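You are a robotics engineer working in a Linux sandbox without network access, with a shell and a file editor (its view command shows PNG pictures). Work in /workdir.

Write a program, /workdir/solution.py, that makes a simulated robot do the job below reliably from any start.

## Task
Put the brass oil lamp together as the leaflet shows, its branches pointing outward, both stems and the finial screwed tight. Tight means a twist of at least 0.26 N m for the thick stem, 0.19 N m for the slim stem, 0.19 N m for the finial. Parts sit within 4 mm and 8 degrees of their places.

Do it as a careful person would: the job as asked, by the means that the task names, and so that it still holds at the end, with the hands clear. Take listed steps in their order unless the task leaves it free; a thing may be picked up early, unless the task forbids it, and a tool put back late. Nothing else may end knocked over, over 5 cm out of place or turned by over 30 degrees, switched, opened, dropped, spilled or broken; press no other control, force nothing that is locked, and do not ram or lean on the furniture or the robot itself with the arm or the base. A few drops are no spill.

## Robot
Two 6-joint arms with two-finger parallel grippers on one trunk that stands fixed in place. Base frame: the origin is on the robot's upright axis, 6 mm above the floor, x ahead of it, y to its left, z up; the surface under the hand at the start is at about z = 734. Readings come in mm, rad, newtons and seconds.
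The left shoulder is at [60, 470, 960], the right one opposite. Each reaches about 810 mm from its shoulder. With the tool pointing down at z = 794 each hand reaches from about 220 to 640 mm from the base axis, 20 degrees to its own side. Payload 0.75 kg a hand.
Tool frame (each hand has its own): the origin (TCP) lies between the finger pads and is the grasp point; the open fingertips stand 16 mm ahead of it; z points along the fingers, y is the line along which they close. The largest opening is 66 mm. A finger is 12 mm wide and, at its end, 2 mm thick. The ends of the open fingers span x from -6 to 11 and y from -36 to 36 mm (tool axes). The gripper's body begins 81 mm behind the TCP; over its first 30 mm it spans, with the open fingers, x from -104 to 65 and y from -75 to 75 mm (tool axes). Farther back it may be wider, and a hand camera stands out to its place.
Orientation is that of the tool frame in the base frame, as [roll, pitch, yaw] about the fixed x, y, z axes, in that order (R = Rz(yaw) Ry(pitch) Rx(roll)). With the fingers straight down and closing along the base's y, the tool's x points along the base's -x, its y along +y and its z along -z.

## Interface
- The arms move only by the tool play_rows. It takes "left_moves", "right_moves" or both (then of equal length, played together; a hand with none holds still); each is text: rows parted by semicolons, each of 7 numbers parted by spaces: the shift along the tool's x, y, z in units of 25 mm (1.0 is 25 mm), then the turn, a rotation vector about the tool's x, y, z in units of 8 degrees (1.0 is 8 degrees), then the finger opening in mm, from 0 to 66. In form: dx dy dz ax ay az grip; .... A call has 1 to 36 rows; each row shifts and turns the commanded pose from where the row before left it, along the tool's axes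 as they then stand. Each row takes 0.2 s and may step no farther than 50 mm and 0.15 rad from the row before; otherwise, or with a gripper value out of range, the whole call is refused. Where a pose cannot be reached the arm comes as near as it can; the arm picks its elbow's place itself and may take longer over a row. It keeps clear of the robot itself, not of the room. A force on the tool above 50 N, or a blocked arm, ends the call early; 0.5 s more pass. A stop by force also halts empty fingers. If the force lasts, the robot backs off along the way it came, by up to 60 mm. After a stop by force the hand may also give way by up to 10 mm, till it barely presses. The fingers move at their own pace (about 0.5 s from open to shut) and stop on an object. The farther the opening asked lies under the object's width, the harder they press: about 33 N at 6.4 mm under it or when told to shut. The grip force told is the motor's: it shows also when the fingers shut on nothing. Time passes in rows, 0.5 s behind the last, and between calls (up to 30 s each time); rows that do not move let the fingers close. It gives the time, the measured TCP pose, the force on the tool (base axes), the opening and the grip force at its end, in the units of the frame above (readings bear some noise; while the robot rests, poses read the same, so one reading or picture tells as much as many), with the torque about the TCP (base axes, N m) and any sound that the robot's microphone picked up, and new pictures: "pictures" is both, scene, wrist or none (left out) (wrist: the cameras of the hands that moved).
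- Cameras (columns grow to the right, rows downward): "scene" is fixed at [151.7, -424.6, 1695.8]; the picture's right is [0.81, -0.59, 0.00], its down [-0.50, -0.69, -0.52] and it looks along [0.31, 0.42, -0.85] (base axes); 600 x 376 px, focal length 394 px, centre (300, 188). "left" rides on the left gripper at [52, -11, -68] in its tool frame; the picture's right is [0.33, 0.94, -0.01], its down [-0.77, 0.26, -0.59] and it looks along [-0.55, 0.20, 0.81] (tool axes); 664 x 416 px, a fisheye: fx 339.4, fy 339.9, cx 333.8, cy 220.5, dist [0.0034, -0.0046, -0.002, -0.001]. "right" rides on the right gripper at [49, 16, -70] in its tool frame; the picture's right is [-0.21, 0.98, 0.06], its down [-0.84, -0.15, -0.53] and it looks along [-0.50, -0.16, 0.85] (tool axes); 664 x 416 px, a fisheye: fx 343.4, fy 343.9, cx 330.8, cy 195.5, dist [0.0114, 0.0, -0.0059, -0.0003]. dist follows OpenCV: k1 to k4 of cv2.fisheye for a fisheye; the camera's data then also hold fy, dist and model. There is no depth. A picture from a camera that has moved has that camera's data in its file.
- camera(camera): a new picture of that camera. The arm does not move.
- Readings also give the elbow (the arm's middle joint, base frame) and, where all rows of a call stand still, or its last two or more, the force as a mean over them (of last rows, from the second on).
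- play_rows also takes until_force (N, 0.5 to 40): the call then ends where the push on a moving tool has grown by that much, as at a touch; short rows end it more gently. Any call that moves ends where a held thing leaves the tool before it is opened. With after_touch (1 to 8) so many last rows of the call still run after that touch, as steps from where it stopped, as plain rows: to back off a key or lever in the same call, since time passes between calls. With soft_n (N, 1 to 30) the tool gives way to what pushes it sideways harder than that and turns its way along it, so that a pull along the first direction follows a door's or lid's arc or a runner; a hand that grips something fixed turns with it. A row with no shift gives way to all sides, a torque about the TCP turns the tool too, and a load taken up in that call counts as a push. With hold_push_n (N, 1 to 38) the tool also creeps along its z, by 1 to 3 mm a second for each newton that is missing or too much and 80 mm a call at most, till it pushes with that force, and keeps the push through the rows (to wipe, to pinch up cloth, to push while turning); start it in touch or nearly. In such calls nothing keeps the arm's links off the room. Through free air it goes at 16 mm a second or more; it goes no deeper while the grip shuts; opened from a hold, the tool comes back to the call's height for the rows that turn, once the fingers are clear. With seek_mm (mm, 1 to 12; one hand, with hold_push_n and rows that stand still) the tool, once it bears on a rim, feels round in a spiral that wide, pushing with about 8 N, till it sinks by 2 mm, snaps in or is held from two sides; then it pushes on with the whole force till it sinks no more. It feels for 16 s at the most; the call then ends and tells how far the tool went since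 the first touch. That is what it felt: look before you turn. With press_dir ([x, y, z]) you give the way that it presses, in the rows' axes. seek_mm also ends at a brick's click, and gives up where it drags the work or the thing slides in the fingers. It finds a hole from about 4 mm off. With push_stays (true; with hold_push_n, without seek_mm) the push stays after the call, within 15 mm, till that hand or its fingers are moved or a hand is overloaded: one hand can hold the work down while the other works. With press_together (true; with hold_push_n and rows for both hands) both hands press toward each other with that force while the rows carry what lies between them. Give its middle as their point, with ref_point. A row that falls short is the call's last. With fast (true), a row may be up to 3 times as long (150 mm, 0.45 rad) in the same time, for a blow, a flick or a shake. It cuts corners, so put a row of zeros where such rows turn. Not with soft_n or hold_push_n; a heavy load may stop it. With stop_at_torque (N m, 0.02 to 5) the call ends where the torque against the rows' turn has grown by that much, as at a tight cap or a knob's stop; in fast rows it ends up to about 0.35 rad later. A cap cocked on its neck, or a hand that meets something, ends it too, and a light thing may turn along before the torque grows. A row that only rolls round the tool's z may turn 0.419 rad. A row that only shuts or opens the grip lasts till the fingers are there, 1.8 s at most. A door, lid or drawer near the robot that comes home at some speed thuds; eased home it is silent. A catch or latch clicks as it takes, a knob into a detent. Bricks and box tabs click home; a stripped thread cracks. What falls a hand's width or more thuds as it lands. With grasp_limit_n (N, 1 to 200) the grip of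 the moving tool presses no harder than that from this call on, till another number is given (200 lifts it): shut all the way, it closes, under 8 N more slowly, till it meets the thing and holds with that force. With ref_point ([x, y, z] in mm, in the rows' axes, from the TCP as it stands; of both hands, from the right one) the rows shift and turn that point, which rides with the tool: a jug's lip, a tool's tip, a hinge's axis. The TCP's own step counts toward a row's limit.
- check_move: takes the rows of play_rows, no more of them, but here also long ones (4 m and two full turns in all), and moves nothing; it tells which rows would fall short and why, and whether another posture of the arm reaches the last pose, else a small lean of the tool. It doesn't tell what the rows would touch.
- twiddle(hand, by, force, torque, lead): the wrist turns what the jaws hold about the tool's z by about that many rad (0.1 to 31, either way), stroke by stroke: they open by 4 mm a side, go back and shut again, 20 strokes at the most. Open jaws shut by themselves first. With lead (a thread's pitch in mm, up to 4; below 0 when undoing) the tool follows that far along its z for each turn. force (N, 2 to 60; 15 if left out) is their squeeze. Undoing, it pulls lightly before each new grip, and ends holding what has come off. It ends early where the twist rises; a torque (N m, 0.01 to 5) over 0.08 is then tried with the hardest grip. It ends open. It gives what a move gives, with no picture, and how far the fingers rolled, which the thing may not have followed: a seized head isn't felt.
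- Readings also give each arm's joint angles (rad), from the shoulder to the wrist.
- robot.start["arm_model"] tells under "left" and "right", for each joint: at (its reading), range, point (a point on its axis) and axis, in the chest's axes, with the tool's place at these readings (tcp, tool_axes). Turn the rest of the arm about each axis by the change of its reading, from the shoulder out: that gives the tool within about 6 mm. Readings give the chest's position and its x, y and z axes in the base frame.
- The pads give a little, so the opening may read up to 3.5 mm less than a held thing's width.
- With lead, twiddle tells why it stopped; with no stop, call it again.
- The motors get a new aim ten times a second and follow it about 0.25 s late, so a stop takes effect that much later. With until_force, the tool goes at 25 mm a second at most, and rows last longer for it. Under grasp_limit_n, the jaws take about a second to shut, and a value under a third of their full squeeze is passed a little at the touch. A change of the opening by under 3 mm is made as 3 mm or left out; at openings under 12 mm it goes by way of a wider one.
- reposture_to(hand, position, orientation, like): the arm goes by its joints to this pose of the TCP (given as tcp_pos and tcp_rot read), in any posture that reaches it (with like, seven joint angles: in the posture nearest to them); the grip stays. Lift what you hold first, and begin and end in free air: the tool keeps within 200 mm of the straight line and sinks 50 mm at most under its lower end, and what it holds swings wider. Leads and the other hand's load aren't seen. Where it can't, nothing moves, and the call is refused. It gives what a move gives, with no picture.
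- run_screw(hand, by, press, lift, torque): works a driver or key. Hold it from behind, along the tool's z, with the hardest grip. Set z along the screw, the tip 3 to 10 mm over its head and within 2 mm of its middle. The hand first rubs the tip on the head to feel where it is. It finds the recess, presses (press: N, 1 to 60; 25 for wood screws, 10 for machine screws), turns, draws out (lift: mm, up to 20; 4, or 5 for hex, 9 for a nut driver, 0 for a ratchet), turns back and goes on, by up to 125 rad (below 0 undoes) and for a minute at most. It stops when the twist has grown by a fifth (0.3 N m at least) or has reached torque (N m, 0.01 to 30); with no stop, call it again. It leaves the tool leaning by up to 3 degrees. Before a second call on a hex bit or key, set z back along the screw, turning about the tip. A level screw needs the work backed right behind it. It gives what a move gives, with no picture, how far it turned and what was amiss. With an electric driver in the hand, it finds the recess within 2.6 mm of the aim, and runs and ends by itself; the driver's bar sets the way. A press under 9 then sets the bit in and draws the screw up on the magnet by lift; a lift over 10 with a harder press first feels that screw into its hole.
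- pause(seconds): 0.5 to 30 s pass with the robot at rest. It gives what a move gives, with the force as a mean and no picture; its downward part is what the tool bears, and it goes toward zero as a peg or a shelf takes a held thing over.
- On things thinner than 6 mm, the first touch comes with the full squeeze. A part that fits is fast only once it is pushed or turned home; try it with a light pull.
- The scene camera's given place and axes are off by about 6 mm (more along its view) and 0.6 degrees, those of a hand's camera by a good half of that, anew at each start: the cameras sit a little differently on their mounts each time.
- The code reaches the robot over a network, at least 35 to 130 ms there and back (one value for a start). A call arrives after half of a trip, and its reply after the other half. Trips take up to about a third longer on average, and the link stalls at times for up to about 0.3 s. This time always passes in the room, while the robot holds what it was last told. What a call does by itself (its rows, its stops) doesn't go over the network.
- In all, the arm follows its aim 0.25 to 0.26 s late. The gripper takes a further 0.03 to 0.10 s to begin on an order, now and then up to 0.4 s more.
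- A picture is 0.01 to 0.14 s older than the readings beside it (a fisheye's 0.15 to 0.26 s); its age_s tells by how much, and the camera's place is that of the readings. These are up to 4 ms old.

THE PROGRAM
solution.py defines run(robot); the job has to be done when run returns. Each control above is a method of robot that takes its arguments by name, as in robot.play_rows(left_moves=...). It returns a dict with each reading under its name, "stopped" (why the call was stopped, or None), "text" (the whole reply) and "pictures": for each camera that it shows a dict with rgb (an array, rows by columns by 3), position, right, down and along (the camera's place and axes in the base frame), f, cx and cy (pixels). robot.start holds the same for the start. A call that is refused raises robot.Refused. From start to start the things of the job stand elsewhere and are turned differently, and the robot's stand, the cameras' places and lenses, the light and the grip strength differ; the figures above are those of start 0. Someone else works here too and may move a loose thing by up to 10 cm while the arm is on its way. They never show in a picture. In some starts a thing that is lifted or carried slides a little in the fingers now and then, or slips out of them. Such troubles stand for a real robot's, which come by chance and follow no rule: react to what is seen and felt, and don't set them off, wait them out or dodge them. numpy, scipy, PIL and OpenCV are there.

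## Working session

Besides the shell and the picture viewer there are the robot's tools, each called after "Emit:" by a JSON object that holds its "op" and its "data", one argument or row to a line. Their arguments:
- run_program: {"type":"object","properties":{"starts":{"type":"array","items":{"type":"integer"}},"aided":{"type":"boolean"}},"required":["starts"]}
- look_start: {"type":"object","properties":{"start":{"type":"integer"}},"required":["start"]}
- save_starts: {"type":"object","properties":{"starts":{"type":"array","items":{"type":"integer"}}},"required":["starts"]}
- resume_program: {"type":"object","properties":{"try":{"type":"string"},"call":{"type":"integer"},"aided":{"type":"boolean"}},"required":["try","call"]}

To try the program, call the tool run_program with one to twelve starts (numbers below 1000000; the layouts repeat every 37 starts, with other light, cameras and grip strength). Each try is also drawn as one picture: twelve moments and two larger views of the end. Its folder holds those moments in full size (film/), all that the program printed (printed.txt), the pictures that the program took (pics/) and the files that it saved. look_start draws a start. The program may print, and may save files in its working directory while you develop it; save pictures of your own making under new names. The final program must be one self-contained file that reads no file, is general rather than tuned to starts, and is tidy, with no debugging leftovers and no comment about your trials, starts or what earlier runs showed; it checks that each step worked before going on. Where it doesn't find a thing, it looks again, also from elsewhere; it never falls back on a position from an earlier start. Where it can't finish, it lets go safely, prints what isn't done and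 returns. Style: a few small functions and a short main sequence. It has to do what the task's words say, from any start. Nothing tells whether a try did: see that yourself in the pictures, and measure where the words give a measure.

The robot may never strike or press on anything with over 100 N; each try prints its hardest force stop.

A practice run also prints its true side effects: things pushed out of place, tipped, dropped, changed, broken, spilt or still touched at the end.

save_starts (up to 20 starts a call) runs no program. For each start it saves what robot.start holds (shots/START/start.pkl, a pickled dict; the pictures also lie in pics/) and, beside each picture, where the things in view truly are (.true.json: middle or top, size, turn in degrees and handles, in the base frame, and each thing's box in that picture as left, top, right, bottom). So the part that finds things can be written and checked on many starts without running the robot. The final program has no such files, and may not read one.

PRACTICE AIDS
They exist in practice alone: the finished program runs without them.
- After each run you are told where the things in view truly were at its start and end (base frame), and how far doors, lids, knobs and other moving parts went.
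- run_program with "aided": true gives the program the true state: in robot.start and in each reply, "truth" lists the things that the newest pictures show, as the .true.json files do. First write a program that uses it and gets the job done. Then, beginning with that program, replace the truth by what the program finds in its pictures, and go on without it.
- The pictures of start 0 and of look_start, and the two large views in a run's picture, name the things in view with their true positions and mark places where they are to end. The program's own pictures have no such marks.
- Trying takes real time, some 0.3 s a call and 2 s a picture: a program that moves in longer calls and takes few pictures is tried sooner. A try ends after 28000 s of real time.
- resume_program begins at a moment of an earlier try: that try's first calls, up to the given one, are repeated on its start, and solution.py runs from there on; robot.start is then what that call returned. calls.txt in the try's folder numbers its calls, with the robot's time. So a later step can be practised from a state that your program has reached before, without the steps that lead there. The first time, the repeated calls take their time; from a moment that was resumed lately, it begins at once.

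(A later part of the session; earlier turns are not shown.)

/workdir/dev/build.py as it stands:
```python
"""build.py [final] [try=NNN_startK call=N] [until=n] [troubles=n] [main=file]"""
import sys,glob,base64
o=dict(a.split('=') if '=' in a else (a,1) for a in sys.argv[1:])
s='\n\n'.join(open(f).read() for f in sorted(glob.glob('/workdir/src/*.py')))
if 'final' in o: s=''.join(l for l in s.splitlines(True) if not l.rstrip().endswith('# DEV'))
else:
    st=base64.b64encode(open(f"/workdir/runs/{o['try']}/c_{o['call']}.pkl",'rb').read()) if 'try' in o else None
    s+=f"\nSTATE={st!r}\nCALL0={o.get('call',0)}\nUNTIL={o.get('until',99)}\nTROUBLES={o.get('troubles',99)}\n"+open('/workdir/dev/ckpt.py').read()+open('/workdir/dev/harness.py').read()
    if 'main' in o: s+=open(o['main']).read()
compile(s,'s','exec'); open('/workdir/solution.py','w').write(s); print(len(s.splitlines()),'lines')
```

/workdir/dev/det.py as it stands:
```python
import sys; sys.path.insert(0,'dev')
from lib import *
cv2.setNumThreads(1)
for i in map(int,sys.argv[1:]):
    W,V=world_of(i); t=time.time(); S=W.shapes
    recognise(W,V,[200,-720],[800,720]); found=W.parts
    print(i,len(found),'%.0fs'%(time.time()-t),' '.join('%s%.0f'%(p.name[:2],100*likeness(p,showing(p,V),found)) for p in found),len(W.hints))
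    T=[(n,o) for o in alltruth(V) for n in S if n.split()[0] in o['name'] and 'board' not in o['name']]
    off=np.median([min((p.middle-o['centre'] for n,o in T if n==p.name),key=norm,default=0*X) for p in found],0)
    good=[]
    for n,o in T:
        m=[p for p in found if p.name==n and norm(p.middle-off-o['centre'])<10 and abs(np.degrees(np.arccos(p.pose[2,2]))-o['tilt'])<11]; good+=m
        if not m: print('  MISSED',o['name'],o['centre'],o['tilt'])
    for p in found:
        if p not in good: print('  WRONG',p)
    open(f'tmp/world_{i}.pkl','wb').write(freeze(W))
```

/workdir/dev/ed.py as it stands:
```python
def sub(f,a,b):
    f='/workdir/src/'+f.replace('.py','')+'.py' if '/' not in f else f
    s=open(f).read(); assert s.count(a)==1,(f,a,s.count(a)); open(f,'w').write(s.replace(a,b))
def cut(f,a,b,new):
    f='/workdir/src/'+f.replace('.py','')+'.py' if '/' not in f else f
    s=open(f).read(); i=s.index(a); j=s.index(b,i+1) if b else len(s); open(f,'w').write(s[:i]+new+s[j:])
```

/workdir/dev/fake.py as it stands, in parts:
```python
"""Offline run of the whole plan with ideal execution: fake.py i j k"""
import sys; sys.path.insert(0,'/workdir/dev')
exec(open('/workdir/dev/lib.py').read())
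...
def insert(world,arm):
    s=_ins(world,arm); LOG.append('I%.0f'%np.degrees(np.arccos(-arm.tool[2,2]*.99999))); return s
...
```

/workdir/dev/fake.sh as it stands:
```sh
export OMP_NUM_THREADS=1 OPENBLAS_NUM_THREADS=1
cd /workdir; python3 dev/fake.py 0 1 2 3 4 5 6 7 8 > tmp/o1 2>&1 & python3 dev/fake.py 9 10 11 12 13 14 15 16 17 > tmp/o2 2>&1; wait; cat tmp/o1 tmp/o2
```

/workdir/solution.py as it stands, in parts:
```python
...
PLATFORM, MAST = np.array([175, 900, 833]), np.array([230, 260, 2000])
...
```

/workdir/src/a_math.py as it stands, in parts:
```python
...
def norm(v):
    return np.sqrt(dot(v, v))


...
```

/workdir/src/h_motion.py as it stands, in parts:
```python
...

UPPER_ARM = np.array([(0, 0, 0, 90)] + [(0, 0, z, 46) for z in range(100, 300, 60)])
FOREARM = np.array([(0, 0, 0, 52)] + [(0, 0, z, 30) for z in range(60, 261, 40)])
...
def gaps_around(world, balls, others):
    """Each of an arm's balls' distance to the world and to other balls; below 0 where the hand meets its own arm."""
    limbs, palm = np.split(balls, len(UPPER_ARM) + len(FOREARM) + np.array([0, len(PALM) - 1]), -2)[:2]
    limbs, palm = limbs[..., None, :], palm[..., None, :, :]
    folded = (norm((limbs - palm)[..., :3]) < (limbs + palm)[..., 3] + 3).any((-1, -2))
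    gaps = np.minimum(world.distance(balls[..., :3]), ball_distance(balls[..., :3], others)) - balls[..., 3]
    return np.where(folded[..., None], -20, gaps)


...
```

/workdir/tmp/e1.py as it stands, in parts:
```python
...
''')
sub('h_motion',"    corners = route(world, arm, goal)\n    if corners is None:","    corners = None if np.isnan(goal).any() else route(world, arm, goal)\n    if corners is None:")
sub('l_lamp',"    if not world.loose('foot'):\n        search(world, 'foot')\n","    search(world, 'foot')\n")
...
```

```bash
cd /workdir && cat src/i_plan.py src/g_world.py
```

```text
# ---------------------------------------------------------------- choosing grasps and places

# Where a round part is gripped, by preference: height, radius, and how far ahead of the TCP that lies.
GRIPS = {'foot': [(50, 3.6, 4)], 'drip dish': [(13, 13, 10)], 'spouted dish': [(13.5, 13, 10)], 'hub': [(15, 28.2, 6)],
         'thick stem': [(30, 17.3, 6), (27, 17.3, 12)], 'slim stem': [(50, 12.4, 6), (50, 12.4, 12), (18, 7.5, 10)],
         'finial': [(10, 12.4, 9.5), (12, 12.4, 12), (5, 12.4, 12)], 'cup': [(25, 21.5, 7), (24, 21.5, 12)]}
# The part that carries each part, the seats on it, and how far the part sinks onto them.
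SEATS = {'drip dish': ('foot', [shift(33.7 * Z)], 27), 'thick stem': ('foot', [shift(50.2 * Z)], 9),
         'hub': ('thick stem', [shift(57 * Z)], 31), 'slim stem': ('thick stem', [shift(78.7 * Z)], 9),
         'branch': ('hub', turn(2, circle(4)) @ shift([21, 0, 24]) @ turn(1, 0.03), 23),
         'cup': ('branch', [shift([PIN_REACH, 0, 9.2])], 10),
         'spouted dish': ('slim stem', [shift(71.5 * Z)], 27), 'finial': ('slim stem', [shift(89.2 * Z)], 10)}
TIGHT = {'thick stem': 0.26, 'slim stem': 0.19, 'finial': 0.19}
ROLL_RANGE = 2.4

# The tool's pose in a part's frame, the part's width there, the opening to come with and how awkward that is.
GRASP = np.dtype([('pose', float, (4, 4)), ('width', float), ('opening', float), ('cost', float)])


class Seat(collections.namedtuple('Seat', 'carrier name number')):
    @property
    def pose(self):
        T = SEATS[self.name][1][self.number]
        return self.carrier.pose @ pose(T[:3, :3], self.carrier.shape.scale * T[:3, 3])

    @property
    def depth(self):
        return self.carrier.shape.scale * SEATS[self.name][2]

    def home(self, part):
        """The pose on the seat that is nearest to a part's own."""
        local = inv(self.pose) @ part.pose
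        return self.pose @ turn(2, np.arctan2(local[1, 0] - local[0, 1], local[0, 0] + local[1, 1]) * (part.shape.symmetry > 1))


def free_seats(world, name):
    carrier, places, _ = SEATS[name]
    seats = [Seat(part, name, number) for part in world.lamp if part.name == carrier for number in range(len(places))]
    return [seat for seat in seats if all(seat != part.seat for part in world.lamp)]


def branch_grips(scale):
    """Grips on a branch's flat faces and on its narrow ones: pose, width, depth and cost."""
    places = [(point, normal, 7.3, 11) for point, normal in zip(BRANCH_LINE[2:9], BRANCH_NORMALS[2:9])]
    for (x, z), (nx, nz), thickness, breadth in places + [((23.5, 15), (0.4, 0.9), 7.3, 11), ((0, -11), (1, 0), 7.3, 8)]:
        point = scale * np.array([x, 0, z])
        for flip in -1, 1:
            for angle in circle(24):
                yield frame(point, -Z, flip * Y) @ turn(1, angle), thickness, 7 if z > 0 else 11.5, z < 0
            for side, lean in grid([-1, 1], np.radians([0, -20, 20, -40, 40])):
                yield frame(point, side * Y, [flip * nx, 0, flip * nz]) @ turn(1, lean), breadth, 11.5, abs(lean)


@functools.cache
def grasps(shape):
    """All grasps of a shape: (spin, grasp)."""
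    if shape.name == 'branch':
        grips = list(branch_grips(shape.scale))
    else:
        grips = [(shift(shape.scale * height * Z) @ turn(1, np.pi + lean), 2 * radius, depth, abs(lean) + 2 * rank)
                 for rank, (height, radius, depth) in enumerate(GRIPS[shape.name]) for lean in circle(36) - np.pi]
    poses, widths, depths, costs = (np.array(column * 2) for column in zip(*grips))
    spare, aside = np.repeat([18, 10], len(grips)), 0 if shape.name in TIGHT else 2
    spins = turn(2, circle(shape.symmetry if shape.symmetry < 5 else ROUND))
    table = np.recarray((len(spins), len(poses)), GRASP)
    table.pose, table.width = spins[:, None] @ poses @ shift(-aside * X - depths[:, None] * Z), shape.scale * widths
    table.opening, table.cost = np.minimum(table.width + spare, OPEN), costs + 6 / spare
    balls = move_balls(table.pose[0], finger_balls(table.width[0]))
    return table[:, (shape.distance(balls[..., :3]) > balls[..., 3] - 2).all(1)]


def hold(arm):
    """The grasp that an arm has on its part, as its only option."""
    return np.rec.array([(inv(arm.held.pose), arm.grasp.width, arm.grasp.opening, 0)], GRASP)


def best_first(options, costs):
    """The grasps that remain possible with further costs."""
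    options = options.copy()
    options.cost += costs
    return options[np.argsort(options.cost)[:np.isfinite(options.cost).sum()]]


def strain(q):
    return np.exp(-np.minimum(q - JOINT_LOW, JOINT_HIGH - q) / 0.12).sum(-1)


def access(world, arm, tools, openings, squeeze_by=0):
    """The cost of reaching each pose along the open fingers and of leaving it upward; infinite where that can't be."""
    ways = [tools @ shift(-back * Z) for back in (2.5, 12, 30, 60)] + [shift(up * Z) @ tools for up in (25, 55)]
    q, other = arm.inverse(np.array(ways)), world.other(arm)
    slack = (squeeze_by - 2) / 100 * np.array([1, 1, 10 if squeeze_by < 2 else 1, 1, 1, 1])
    fine = (in_range(q, slack) & (np.abs(q - q[0]).max(-1) < 0.9)).all(0)
    costs = np.where(fine, strain(q).max(0), np.inf)
    others = laden_balls(other, other.q) if other.held else arm_balls(other, PARK, OPEN)
    for step in q:
        fine = np.isfinite(costs)
        gaps = gaps_around(world, arm_balls(arm, step[fine], np.broadcast_to(openings, fine.shape)[fine]), others)
        costs[fine] += np.where(gaps.min(-1) > 1.3 - squeeze_by, 0.8 * np.exp(-gaps / 2).sum(-1), np.inf)
    return costs


def pick_options(world, arm, part, squeeze_by):
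    """The grasps by which an arm can take a part, each at its best spin."""
    table = grasps(part.shape)
    costs = access(world, arm, part.pose @ table.pose, table.opening, squeeze_by) + world.doubt * world.chance.random(table.shape)
    return best_first(table[costs.argmin(0), range(table.shape[1])], costs.min(0))


def socket_bearing(world, hubs):
    """The angle from a hub's first socket to where it would point straight away from the arm, whose wrist can't turn so far."""
    away = -apply(inv(hubs), world.builder.shoulder)
    return np.arctan2(away[..., 1], away[..., 0])


def seat_options(world, arm, shape, options, squeeze_by, pivot=0):
    """The free seats, the tool's poses (seat, spin, grasp) that put a held part on them, and their costs."""
    seats = free_seats(world, shape.name)
    spins = turn(2, circle(1 if shape.symmetry == 1 else ROUND))
    tools = np.array([seat.pose for seat in seats])[:, None, None] @ spins[:, None] @ options.pose @ turn(1, pivot)
    costs = access(world, arm, tools, options.opening, squeeze_by)
    if shape.name == 'hub':
        costs += 2 + 2 * np.cos(4 * socket_bearing(world, tools @ inv(options.pose)))
    return seats, tools, costs + 3 * (1 + tools[..., 2, 2]) + norm(options.pose[:, :2, 3]) / 15


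def seatable(world, arm, shape, options, squeeze_by=0):
    """The grasps from which a part can be seated, the rather if it may also pivot between the pads."""
    options = best_first(options, seat_options(world, arm, shape, options, squeeze_by)[2].min((0, 1)))
    risks = [np.isinf(seat_options(world, arm, shape, options, 0, pivot)[2]).all((0, 1)) for pivot in (-0.17, 0.17)]
    return best_first(options, 2 * np.sum(risks, 0))


def hand_gaps(giver, given, taker, options):
    """How near two hands on one part come to each other, on their ways to it and from it too, for each option of the taker."""
    def swept(arm, grasp):
        palm = move_balls(inv(arm.tool), arm_balls(arm, arm.q, 0))[len(UPPER_ARM) + len(FOREARM):-2 * len(FINGER)]
        return np.concatenate([move_balls(grasp.pose @ shift(-back * Z), balls) for back, width in
                               ((0, grasp.width), (0, grasp.opening), (35, grasp.opening)) for balls in (palm, finger_balls(width))], -2)
    balls = swept(taker, options)
    return (ball_distance(balls[..., :3], swept(giver, given)) - 1.3 * balls[..., 3]).min(-1)


def beside(giver, given, taker, options):
    """The taker's options that leave room for the giver's hand."""
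    gaps = hand_gaps(giver, given, taker, options)
    return best_first(options, np.where(gaps > 3, 20 / gaps, np.inf))


def ease(world, arm, tools):
    """The cost of holding a hand out in each pose; infinite where it has too little room or can't draw back."""
    q = arm.inverse(tools[:, None] @ shift([0 * Z, -60 * Z]))
    fine = in_range(q, -np.array([0.05, 0.05, 0.3, 0.1, 0.1, 0.1])).all(1) & (np.ptp(q, axis=1).max(1) < 0.9)
    for chunk in np.array_split(np.flatnonzero(fine), fine.sum() // 1000 + 1):
        balls = arm_balls(arm, q[chunk], OPEN)
        fine[chunk] = (world.distance(balls[..., :3]) - balls[..., 3] > 25).all((1, 2))
    return np.where(fine, strain(q).mean(1), np.inf)


def offers(world, giver):
    """Poses of a tool, low over the table, in which it can hold a part out to the other hand, and their costs."""
    spots = grid(np.arange(330, 640, 75), np.arange(-240, 241, 80), world.height + np.array([110, 170, 260]))
    spots = spots[(world.distance(spots) > 80) & (on_map(world.inland, spots) > 90)]
    bearing, slope, roll = grid(circle(12), np.radians([80, 100, 120, 140, 160]), circle(18)).T
    tools = (shift(spots)[:, None] @ turn(2, bearing) @ turn(1, slope) @ turn(2, roll)).reshape(-1, 4, 4)
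    costs = ease(world, giver, tools) + (tools[:, 2, 3] - world.height) / 100
    return tools[np.isfinite(costs)], costs[np.isfinite(costs)]


def plan_handover(world, giver, shape, options):
    """The grasp from which a part can be passed on toward its seat, the tool's pose for that and the other hand's grasp."""
    if giver is world.builder and shape.name != 'branch':
        return None
    taker, table, (tools, tool_costs) = world.other(giver), grasps(shape), offers(world, giver)
    finals = np.tile(seatable(world, taker, shape, table[0])[:60], (len(table), 1))
    finals.pose = turn(2, circle(len(table)))[:, None] @ finals.pose
    back = seatable(world, giver, shape, table[0])[:giver is world.builder]
    for wanted in finals.ravel(), *(beside(giver, last, taker, table[0])[:120] for last in back):
        pairs = [(given.cost + taken.cost, given, taken) for given in options[:60] for taken in beside(giver, given, taker, wanted)[:60]]
        pairs, found = sorted(pairs, key=lambda pair: pair[0]), []
        for cost, given, taken in pairs[:20] + pairs[20::len(pairs) // 150 + 1]:
            costs = tool_costs + ease(world, taker, tools @ (inv(given.pose) @ taken.pose)) if len(found) < 6 else np.inf
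            if np.isfinite(costs).any():
                found.append((cost + costs.min(), (given, tools[costs.argmin()], taken)))
        if found:
            return cheapest(found)


def attitudes(shape, options):
    """The ways to set a part down from each grasp, lowest point at height 0, and their costs; the last ones let it topple."""
    if shape.name == 'branch':
        turns = [(turn(1, 0.13), 0), (turn(0, np.pi / 2), 0), (turn(0, -np.pi / 2), 0)]
    else:
        tilts = [(np.radians(tilt), 20) for tilt in shape.tilts[1:]] + [(0.2, 2)] * (shape.name == 'finial')
        turns = [(pose(), 0)] + [(turn(1, side * tilt), cost) for tilt, cost in tilts for side in (-1, 1)]
    turns = [(T @ turn(2, np.arctan2(*options.pose[:, :2, 1].T) * (shape.symmetry > 1)), cost) for T, cost in turns]
    for T, cost in turns + [(turn(0, np.pi + lean) @ inv(options.pose), 60) for lean in (-0.7, 0.7, 0)]:
        yield shift(-np.c_[apply(T, shape.middle)[:, :2], apply(T, shape.skin)[..., 2].min(1)]) @ T, cost


def free_spots(world, arm, part):
    """Level spots with room for a part, handy for an arm and for the one nearest to the lamp, with their costs."""
    spots = grid(np.arange(270, 700, 30), np.arange(-660, 661, 30), world.height + world.scale * np.array([0, BOARD[2]]))
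    reach = norm((part.shape.skin - part.shape.middle)[:, :2]).max() + 12
    level = np.abs(world.ground_distance(spots[:, None] + apply(turn(2, circle(16)), reach * X))).max(1) < 0.5
    things = [(other.middle, other.shape.radius + 50 * (other in world.lamp)) for other in world.parts if other is not part]
    things += [(T[:3, 3], norm(half[:2])) for T, half in world.boxes if half[0] < 50]
    room = np.min([norm((spots - middle)[:, :2]) - radius for middle, radius in things], 0) - reach
    fine = level & (room > 0) & (on_map(world.inland, spots) > reach + 50)
    spots = spots[fine]
    own, builder = (norm((spots - either.shoulder)[:, :2]) for either in (arm, world.builder))
    awkward = np.maximum(np.abs(builder - 420) - 110, 0) + np.maximum(own - 620, 0)
    costs = awkward / 20 + 30 / (room[fine] + 10) + norm(spots - part.middle) / 300 + world.doubt * world.chance.random(len(spots))
    return [(spots[k], costs[k]) for k in np.argsort(costs)[:80]]


def best_rest(world, arm, part, options, squeeze_by=0):
    """The least cost of setting a part down, with the grasp and the part's pose for it."""
    best, spots = (np.inf, None, None), free_spots(world, arm, part)
    for attitude, extra in attitudes(part.shape, options):
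        for spot, spot_cost in spots:
            if options.cost.min() + extra + spot_cost + 2 < best[0]:
                rests = (shift(spot) @ turn(2, circle(16)))[:, None] @ attitude
                facing = rests[..., :2, 2] @ unit((spot - arm.shoulder)[:2]) * (extra > 10)
                stranded = (rests[..., 2, 2] > 0.9) * (part.name == 'branch') * (norm((spot - world.builder.shoulder)[:2]) > 590)
                total = access(world, arm, rests @ options.pose, options.opening, squeeze_by) + 70 * stranded
                total += options.cost + extra + spot_cost + 3 * facing + world.doubt * world.chance.random(total.shape)
                yaw, k = np.unravel_index(total.argmin(), total.shape)
                best = min(best, (total.min(), options[k], rests[yaw, k]), key=lambda found: found[0])
    return best


def plan_pick(world, part, options, wanted):
    """The arm and grasp that take a part straight to its seat, else to the other hand, else to a better place; or None."""
    direct = [(found[0].cost, (arm, found[0])) for arm in options
              if wanted and len(found := seatable(world, arm, part.shape, options[arm]))]
    if direct:
        return cheapest(direct)
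    for arm in sorted(options, key=lambda arm: options[arm][0].cost):
        if plan := wanted and plan_handover(world, arm, part.shape, options[arm]):
            return arm, plan[0]
    rests = {arm: best_rest(world, arm, part, options[arm][:12]) for arm in options}
    return cheapest([(np.inf, None)] + [(cost, (arm, grasp)) for arm, (cost, grasp, _) in rests.items()])


def lamp_spot(world, foot):
    """Where the foot should stand: one arm can screw there, the other is near, and it can slide there."""
    spots = grid(np.arange(290, 600, 8), np.arange(-260, 261, 8), [world.height + 6])
    ring = apply(turn(2, circle(24)), (foot.shape.radius + 12) * X)
    way = np.linspace([*foot.middle[:2], world.height + 6], spots, 7)[1:, :, None] + ring
    near, far = np.sort([norm((spots - arm.shoulder)[:, :2]) for arm in world.arms], 0)
    crowding = sum(np.maximum(170 - norm(spots - part.middle), 0) for part in world.loose() if part is not foot)
    across = sum(spots[:, 1] * part.middle[1] < 0 for part in world.loose() if part.name in TIGHT)
    costs = (np.maximum(near - 505, 0) / 2 + far / 30 + crowding / 40 + 2.5 * across + norm(spots - foot.middle) / 200
             + (6 - world.distance(way, [foot])).max(2).sum(0) / 3 + np.maximum(foot.shape.radius + 15 - on_map(world.inland, spots), 0))
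    return spots[costs.argmin()]
# ---------------------------------------------------------------- what stands around

# Boxes on the boards: x, y and half the size along x, y, and the height of the top.
BLOCKS = [(x, *rest) for x in (-105, -35, 35, 105) for rest in ((-100, 11, 11, 40), (-46, 8, 5, 25))]
PEGS = [(-105, y, 2.5, 2.5, 21) for y in (-90, 0, 90)]
PLATFORM, MAST = np.array([185, 900, 845]), np.array([230, 260, 2000])
HALF_TABLE = 760


def box_distance(points, half):
    beyond = np.abs(points) - half
    return norm(np.maximum(beyond, 0)) + np.minimum(beyond.max(-1), 0)


def map_distance(region):
    return np.float32(5 * (ndimage.distance_transform_edt(~region) - ndimage.distance_transform_edt(region)))


def on_map(layer, points):
    return sample(layer, (points[..., 1] - MAP_Y[0]) / 5, (points[..., 0] - MAP_X[0]) / 5)


def darkness(views, spots):
    """How much darker the views show spots than what lies right around them."""
    points = spots[:, None] + 7.5 * np.array([0 * X, X, Y, -X, -Y])
    found = []
    for view in views:
        pixels = view.project(points)
        light = at(view.rgb[..., 0].astype(np.float32), pixels)[at(view.open, pixels).all(1)] + 5
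        found.extend(np.log(light[:, 1:].mean(1) / light[:, 0]) if norm(view.eye - spots.mean(0)) < 400 else [])
    return np.median(found)


class World:
    """The arms, the table, the boards with their blocks and pegs, and the parts that no hand holds."""

    def __init__(self, arms, bench, views):
        self.arms, self.height, self.scale, self.boards = arms, *bench[:2], board_poses(bench)
        self.shapes = {name: Shape(name, self.scale) for name in SOLIDS}
        self.parts, self.lamp, self.lost, self.hints = [], [], [], np.zeros((0, 3))
        self.chance, self.doubt, self.site = np.random.default_rng(0), 0, None
        self.place_boxes(views)
        self.map_table(views)

    def place_boxes(self, views):
        ways = [board @ turn(2, yaw) for board in self.boards for yaw in (0, np.pi)]
        spots = lambda boxes, z: self.scale * np.array([(x, y, z) for x, y, *_ in boxes])
        blocked = np.argmax([darkness(views, apply(T, spots(BLOCKS[::2], 40))) for T in ways])
        pegged = max(ways[:2] if blocked > 1 else ways[2:], key=lambda T: darkness(views, apply(T, spots(PEGS, 15))))
        self.boxes = [(T @ shift(self.scale * np.array([x, y, 0])), self.scale * np.array(half))
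                      for T, boxes in ((ways[blocked], BLOCKS), (pegged, PEGS)) for x, y, *half in boxes + [(0, 0, *BOARD)]]

    def map_table(self, views):
        """Maps the distance to where the bare table ends, and to the leaflet and the cloths that lie at its back."""
        cells = grid(MAP_X, MAP_Y, [self.height + 1]).reshape(len(MAP_X), -1, 3)
        green = from_above(views, 'table', self.height) > 0.4 * from_above(views, 'open', self.height)
        wide = map_distance(map_distance(green | (self.ground_distance(cells) < 0)) > 36) < 38
        outskirts = (np.abs(cells[..., 0] - 480) > 315) | (np.abs(cells[..., 1]) > 710)
        beyond = ndimage.binary_propagation(wide & outskirts, mask=wide)
        self.inland, self.foreign = map_distance(beyond), map_distance(beyond & (cells[..., 0] > 480))

    def missing(self):
        known = [part.name for part in self.parts + [arm.held for arm in self.arms if arm.held]]
        return [shape for shape in self.shapes.values() for _ in range(shape.count - known.count(shape.name))]

    def loose(self, name=None):
        return [part for part in self.parts if part not in self.lamp and name in (None, part.name)]

    def other(self, arm):
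        return self.arms[arm is self.arms[0]]

    def nearest(self, point):
        return min(self.arms, key=lambda arm: norm(arm.shoulder - point))

    @property
    def builder(self):
        return self.nearest(self.lamp[0].middle)

    def ground_distance(self, points):
        gaps = points[..., 2] - self.height
        low = gaps < 110
        points, least = points[low], gaps[low]
        for T, half in self.boxes:
            near = np.abs(points[:, 1] - T[1, 3]) < norm(half[:2]) + 70
            least[near] = np.minimum(least[near], box_distance(apply(inv(T), points[near]), half))
        gaps[low] = least
        return gaps

    def distance(self, points, ignore=()):
        """The distance to anything but the arms. The leaflet is tall and leans back, and walls may stand at the table's ends."""
        height, aside = points[..., 2] - self.height, np.abs(points[..., 1] - self.boards[:, 1, 3].mean())
        foreign = np.maximum(on_map(self.foreign, points) + 0.25 * height, height - np.where(aside < 410, 270, 35))
        robot = np.minimum(box_distance(points, PLATFORM), box_distance(points + 300 * X, MAST))
        gaps = np.minimum.reduce([self.ground_distance(points), foreign, robot, HALF_TABLE - aside])
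        for part in set(self.parts) - set(ignore):
            near = norm(points - part.middle) < part.shape.radius + 70
            gaps[near] = np.minimum(gaps[near], part.distance(points[near]))
        return gaps

    def has_room(self, part):
        """Whether a part rests on something without reaching into it."""
        points = apply(part.pose, part.shape.body[:100])
        gaps = np.min([self.ground_distance(points)] + [other.distance(points) for other in self.parts if other is not part], 0)
        return np.mean(gaps < -1) < 0.2 and gaps.min() < 12

    def screen(self, view):
        """Classifies a view, taking it that a part may lie behind the blocks or the other hand."""
        mask, other = np.ones_like(view.open), self.other(view.arm)
        for piece in *finger_pieces(other.width), *PALM_BOXES:
            view.cover(mask, apply(other.tool, piece.reshape(-1, 3)))
        mask = cv2.erode(mask, np.ones((7, 7), np.uint8))
        for T, half in self.boxes[:len(BLOCKS)]:
            view.cover(mask, apply(T, grid([-half[0], half[0]], [-half[1], half[1]], [14, half[2]])))
        view.classify(mask)
```

```bash
cd /workdir && cat > tmp/e.py <<'E'
import sys; sys.path.insert(0,'/workdir/dev')
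from ed import *
sub('h_motion','(0, 0, 0, 90)','(0, 0, 0, 78)')
sub('h_motion','folded = (norm((limbs - palm)[..., :3]) < (limbs + palm)[..., 3] + 3)','folded = (norm((limbs - palm)[..., :3]) < (1.15 * limbs + palm)[..., 3] - 1)')
E
python3 tmp/e.py; cat dev/det.sh; timeout 570 sh dev/fake.sh | cut -c1-600
```

```text
export OMP_NUM_THREADS=1 OPENBLAS_NUM_THREADS=1
python3 dev/det.py 0 1 2 3 4 5 6 7 8 > tmp/o1 2>&1 & python3 dev/det.py 9 10 11 12 13 14 15 16 17 > tmp/o2 2>&1; wait; cat tmp/o1 tmp/o2 | grep -v '^    *[a-z]* *[a-z]* *\['
0 d=[501, 627] | fo: l23 | fo: | dr: l0 I0 | th: l51@29 I40 l0@31 | hu: l0 I0 | sl: l40@51 I50 l0@52 | br: r21@71 H17/110 l32@18 I2 | br: r20@19!-1 I92 | br: r24@51!1 I85 | br: r3@55 H15/110 l47@18 I2 | cu: r0 I2 | cu: r23 I22 | cu: r40 I40 | cu: r11 H3/260 l56 I92 | sp: l0 I0 | fi: l52@11!-0 I50 l0@14 n=871 sim=1458 cpu=46s
1 d=[514, 614] | fo: l60 | fo: | dr: l0 I0 | th: l49@30 I40 l0@32 | hu: l11 I11 | sl: l39@51 I50 l0@53 | br: r23@21 I17 | br: r4@74 H18/110 l50@18 I2 | br: r4@74 H18/110 l50@18 I2 | br: r8@74 H18/110 l51@18 I2 | cu: r0 I2 | cu: r23 I22 | cu: r40 I40 | cu: r60 I59 | sp: l0 I0 | fi: l50@11 I50 l0@14 n=871 sim=1449 cpu=31s
2 d=[501, 627] | fo: l50 | fo: | dr: l18 I2 | th: l53@27!0 I40 l0@29 | hu: l0 I0 | sl: l37@49!-1 I80 l0@48 | br: r14@51!-1 H11/110 l35@16 I2 | br: r1@68!0 H14/110 l50@16 I2 | br: r14@68!0 H14/110 l50@16 I2 | br: r8@51!-1 H13/110 l46@16 I2 | cu: r0 I2 | cu: r23 I22 | cu: r50 I50 | cu: r60 I59 | sp: l0 I0 | fi: l49@10 I50 l0@13 n=894 sim=1489 cpu=33s
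3 d=[502, 616] | fo: l0 | fo: | dr: l11 I11 | th: l40@30 I50 l0@32 | hu: l0 I0 | sl: l40@51 I50 l0@53 | br: r24@17 I17 | br: r3@71 H18/110 l50@18 I2 | br: r8@73 H18/110 l51@18 I2 | br: r10@0!-1 H8/110 l72@18 I2 | cu: r0 I2 | cu: r23 I22 | cu: r40 I40 | cu: r8 I70 | sp: l0 I0 | fi: l31@11!1 I70 l0@14 n=871 sim=1440 cpu=36s
4 d=[671, 498] | fo: r23 | fo: | dr: r11 I11 | th: r49@29 I40 r0@31 | hu: r0 I0 | sl: l40@50!1 I50 r0@51 | br: l22@37!0 I72 | br: l4@64 H14/110 r53@17 I2 | br: l1@69!-1 H17/110 r43@17 I2 | br: l21@34!1 S90(449,90) | br: l0@44 H13/110 r57@17 I2 | cu: l23 I23 | cu: l30 I30 | cu: l50 I50 | cu: r26 I40 | sp: r11 I11 | fi: r0@11 I0 r0@14 n=898 sim=1534 cpu=35s
5 d=[642, 505] | fo: r23 | fo: | dr: r0 I0 | th: l30@30 I60 r0@32 | hu: r22@21 S7(539,-570) | hu: r23!1 I23 | sl: r41@51!0 I50 r0@53 | br: l38@17 I32 | br: r8@18 I3 | br: r25@17 I32 | br: l2@71!0 I90 | cu: l11 I12 | cu: l30 I30 | cu: l50 I50 | cu: l23 S0(509,60) | cu: l23 H4/170 r58 I92 | sp: r0 I0 | fi: l41@11 I60 r0@14 n=879 sim=1480 cpu=67s
6 d=[509, 701] | fo: l50 | fo: | dr: l30 I40 | th: l40@28 I50 l0@30 | hu: l36 I40 | sl: l30@49 I60 l0@50 | br: r28@18 S49(449,-60) | br: r38@29 I32 | br: r49@19 H3/110 l45@32 I47 | br: r13@41!-1 H16/110 l46@17 I2 | br: r20@0!-1 H12/110 l81@17 I2 | cu: r30 I31 | cu: r40 I40 | cu: r70 I70 | cu: r0 H4/170 l56 I92 | sp: l11 I11 | fi: l47@14!-0 I60 l0@14 n=921 sim=1582 cpu=57s
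7 d=[500, 576] | fo: l0 | fo: | dr: l0 I0 | th: l25@29 I67 l0@30 | hu: l0 I0 | sl: l50@48 I40 l0@50 | br: r39@16 I17 | br: r22@34 I74 | br: r3@68 H16/110 l31@17 I2 | br: r4@68 H16/110 l50@17 I2 | cu: r0 I2 | cu: r11 I11 | cu: r30 I29 | cu: r50 I49 | sp: l0 I0 | fi: l50@10 I50 l0@14 n=848 sim=1389 cpu=31s
8 d=[505, 642] | fo: l23 | fo: | dr: l0 I0 | th: l0@26 I0 l0@29 | hu: l0 I0 | sl: l24@47!-1 I67 l0@48 | br: r23@15 I32 | br: r3@67 H14/110 l50@16 I2 | br: r3@67 H14/110 l50@16 I2 | br: - | cu: r0 I2 | cu: r30 I30 | cu: r50 I50 | cu: r11 H3/170 l56 I92 | sp: l0 I0 | fi: l48@10 I50 l0@13 n=820 sim=1371 cpu=46s
9 d=[675, 503] | fo: r30 | fo: | dr: l25 I40 | th: l40@28 I50 r0@30 | hu: l40 I40 | sl: l41@49 I50 r0@50 | br: r7@17 I1 | br: r4@17!0 I90 | br: r20@68!1 H20/110 l79@17 I90 | br: - | cu: r0 I2 | cu: r0 I2 | cu: r23 I21 | cu: r23 I21 | sp: l40 I40 | fi: l25@13!0 I80 r0@14 n=773 sim=1299 cpu=22s
10 d=[501, 627] | fo: l23 | fo: | dr: l0 I0 | th: l39@27 I50 l0@29 | hu: l0 I0 | sl: l9@49 I111 l0@48 | br: r11@20 I18 | br: r7@17 S42(509,-60) | br: r17@20 S43(570,60) | br: r42@17 S49(509,-59) | br: r3@67 H14/110 l50@16 I2 | br: r42@18 S57(510,-59) | br: r40@-3 H12/110 l35@20 I32 | br: r40@20 S42(510,-59) | br: r40@20 H13/110 l31@47 I90 | cu: r0 I2 | cu: r30 I29 | cu: r40 I40 | cu: r11 S0(449,-90) | cu: r0 H4/110 l56 I92 | sp: l0 I0 | fi: l34@10 I70 l0@13 n=1062 sim=1757 cpu=112s
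11 d=[505, 642] | fo: l23 | fo: | dr: l0 I0 | th: l49@30 I40 l0@32 | hu: l0 I0 | sl: l51@51 I40 l0@53 | br: r25@17 I32 | br: r41@20 I47 | br: r4@72 H18/110 l51@18 I2 | br: r27@39!-3 H5/110 l46@18 I2 | cu: r0 I2 | cu: r30 I30 | cu: r50 I50 | cu: r0 H6/110 l56 I92 | sp: l0 I0 | fi: l48@11 I50 l0@14 n=871 sim=1483 cpu=53s
12 d=[504, 580] | fo: l0 | fo: | dr: l8 I21 | th: l29@27 I60 l0@28 | hu: l0 I0 | sl: l40@45 I50 l0@47 | br: r22@31 I74 | br: r2@66 H13/110 l50@16 I2 | br: r19@50!-0 H12/110 l31@16 I2 | br: r4@66 H13/110 l39@16 I2 | cu: r0 I2 | cu: r11 I11 | cu: r30 I29 | cu: r34 I38 | sp: l0 I0 | fi: l45@10!0 I60 l0@13 n=871 sim=1470 cpu=37s
13 d=[675, 503] | fo: r50 | fo: | dr: l40 I40 | th: l40@28 I50 r0@30 | hu: l40 I40 | sl: l40@48 I50 r0@50 | br: r22@39 I77 | br: r4@62 H9/110 l62@19 I32 | br: r3@0!-1 H36/110 l42@70 H38/110 r36@16 I2 | br: - | cu: r0 I2 | cu: r0 I2 | cu: r23 I21 | cu: r23 I21 | sp: l40 I40 | fi: l30@10 I70 r0@13 n=819 sim=1364 cpu=30s
14 d=[503, 697] | fo: l30 | fo: | dr: l11 I11 | th: l31@30 I60 l0@31 | hu: l0 I0 | sl: l51@55!1 I40 l0@52 | br: r26@19 H3/110 l50@34 I47 | br: r22@35 I74 | br: r22@70 H16/110 l78@17 I2 | br: r24@44!1 H3/110 l55@17 I2 | cu: r30 I30 | cu: l30 I29 | cu: r11 H3/170 l73 I90 | cu: r53 H4/170 l66 I92 | sp: l0 I0 | fi: l38@11 I50 l0@14 n=924 sim=1626 cpu=72s
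15 d=[499, 602] | fo: l0 | fo: | dr: l0 I0 | th: l49@30 I40 l0@32 | hu: l0 I0 | sl: l15@54 I100 l0@53 | br: r22@36 I74 | br: r24@66 I90 | br: r22@17 I17 | br: r2@72 H18/110 l40@18 I2 | cu: r0 I2 | cu: r23 I22 | cu: r40 I40 | cu: r60 I59 | sp: l0 I0 | fi: l50@11!0 I50 l0@14 n=825 sim=1357 cpu=28s
16 d=[690, 509] | fo: r60 | fo: | dr: l40 I40 | th: l29@27 I60 r0@28 | hu: l50 I50 | sl: l40@45 I50 r0@47 | br: r10@16 I3 | br: r26@61 H24/110 l48@15 I47 | br: r6@16 H29/110 l57@68 H37/110 r45@16 I2 | br: r4@38!-1 H3/110 l68@68 H36/110 r45@16 I2 | cu: r0 I2 | cu: r0 I2 | cu: r23 I21 | cu: r23 I22 | sp: l40 I40 | fi: l34@10 I50 r0@13 n=915 sim=1537 cpu=34s
17 d=[505, 642] | fo: l60 | fo: | dr: l0 I0 | th: l50@27 I40 l0@29 | hu: l0 I0 | sl: l49@47 I40 l0@49 | br: r38@15 I32 | br: r16@0!1 H11/110 l55@16 I2 | br: r5@66!1 H15/110 l50@16 I2 | br: r22@43 H15/110 l44@16 I2 | cu: r0 I2 | cu: r30 I30 | cu: r50 I50 | cu: r0 H4/110 l41 I92 | sp: l0 I0 | fi: l22@10 I67 l0@13 n=894 sim=1501 cpu=52s
```

```bash
cd /workdir
python3 dev/build.py troubles=10 && wc -l solution.py && cat dev/tr.sh dev/brief.sh; mkdir -p tmp/keep && cp tmp/world_*.pkl tmp/keep/; (timeout 1500 sh dev/det.sh > tmp/det.out 2>&1 &)
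```

```text
2045 lines
2045 solution.py
# tr.sh run : troubles with context
for d in /workdir/runs/$1_start*; do echo "#### $(basename $d)"; grep -B${2:-2} -A1 "trying again" $d/printed.txt | grep -v "^--" | sed 's/; the commanded pose is now the measured one//; s/  */ /g' | cut -c1-190; tail -n1 $d/printed.txt; done
# brief.sh run_start : condensed log
grep -E "^==|seize|set down|trying|gone|turned|>>|^[0-9]+    [a-z]+ ?[a-z]* +\[" /workdir/runs/$1/printed.txt | grep -v creep | sed 's/  */ /g; s/\[ /[/g; s/ real=.*//; s/tool z/z/; s/; the commanded.*//' | cut -c1-150
```

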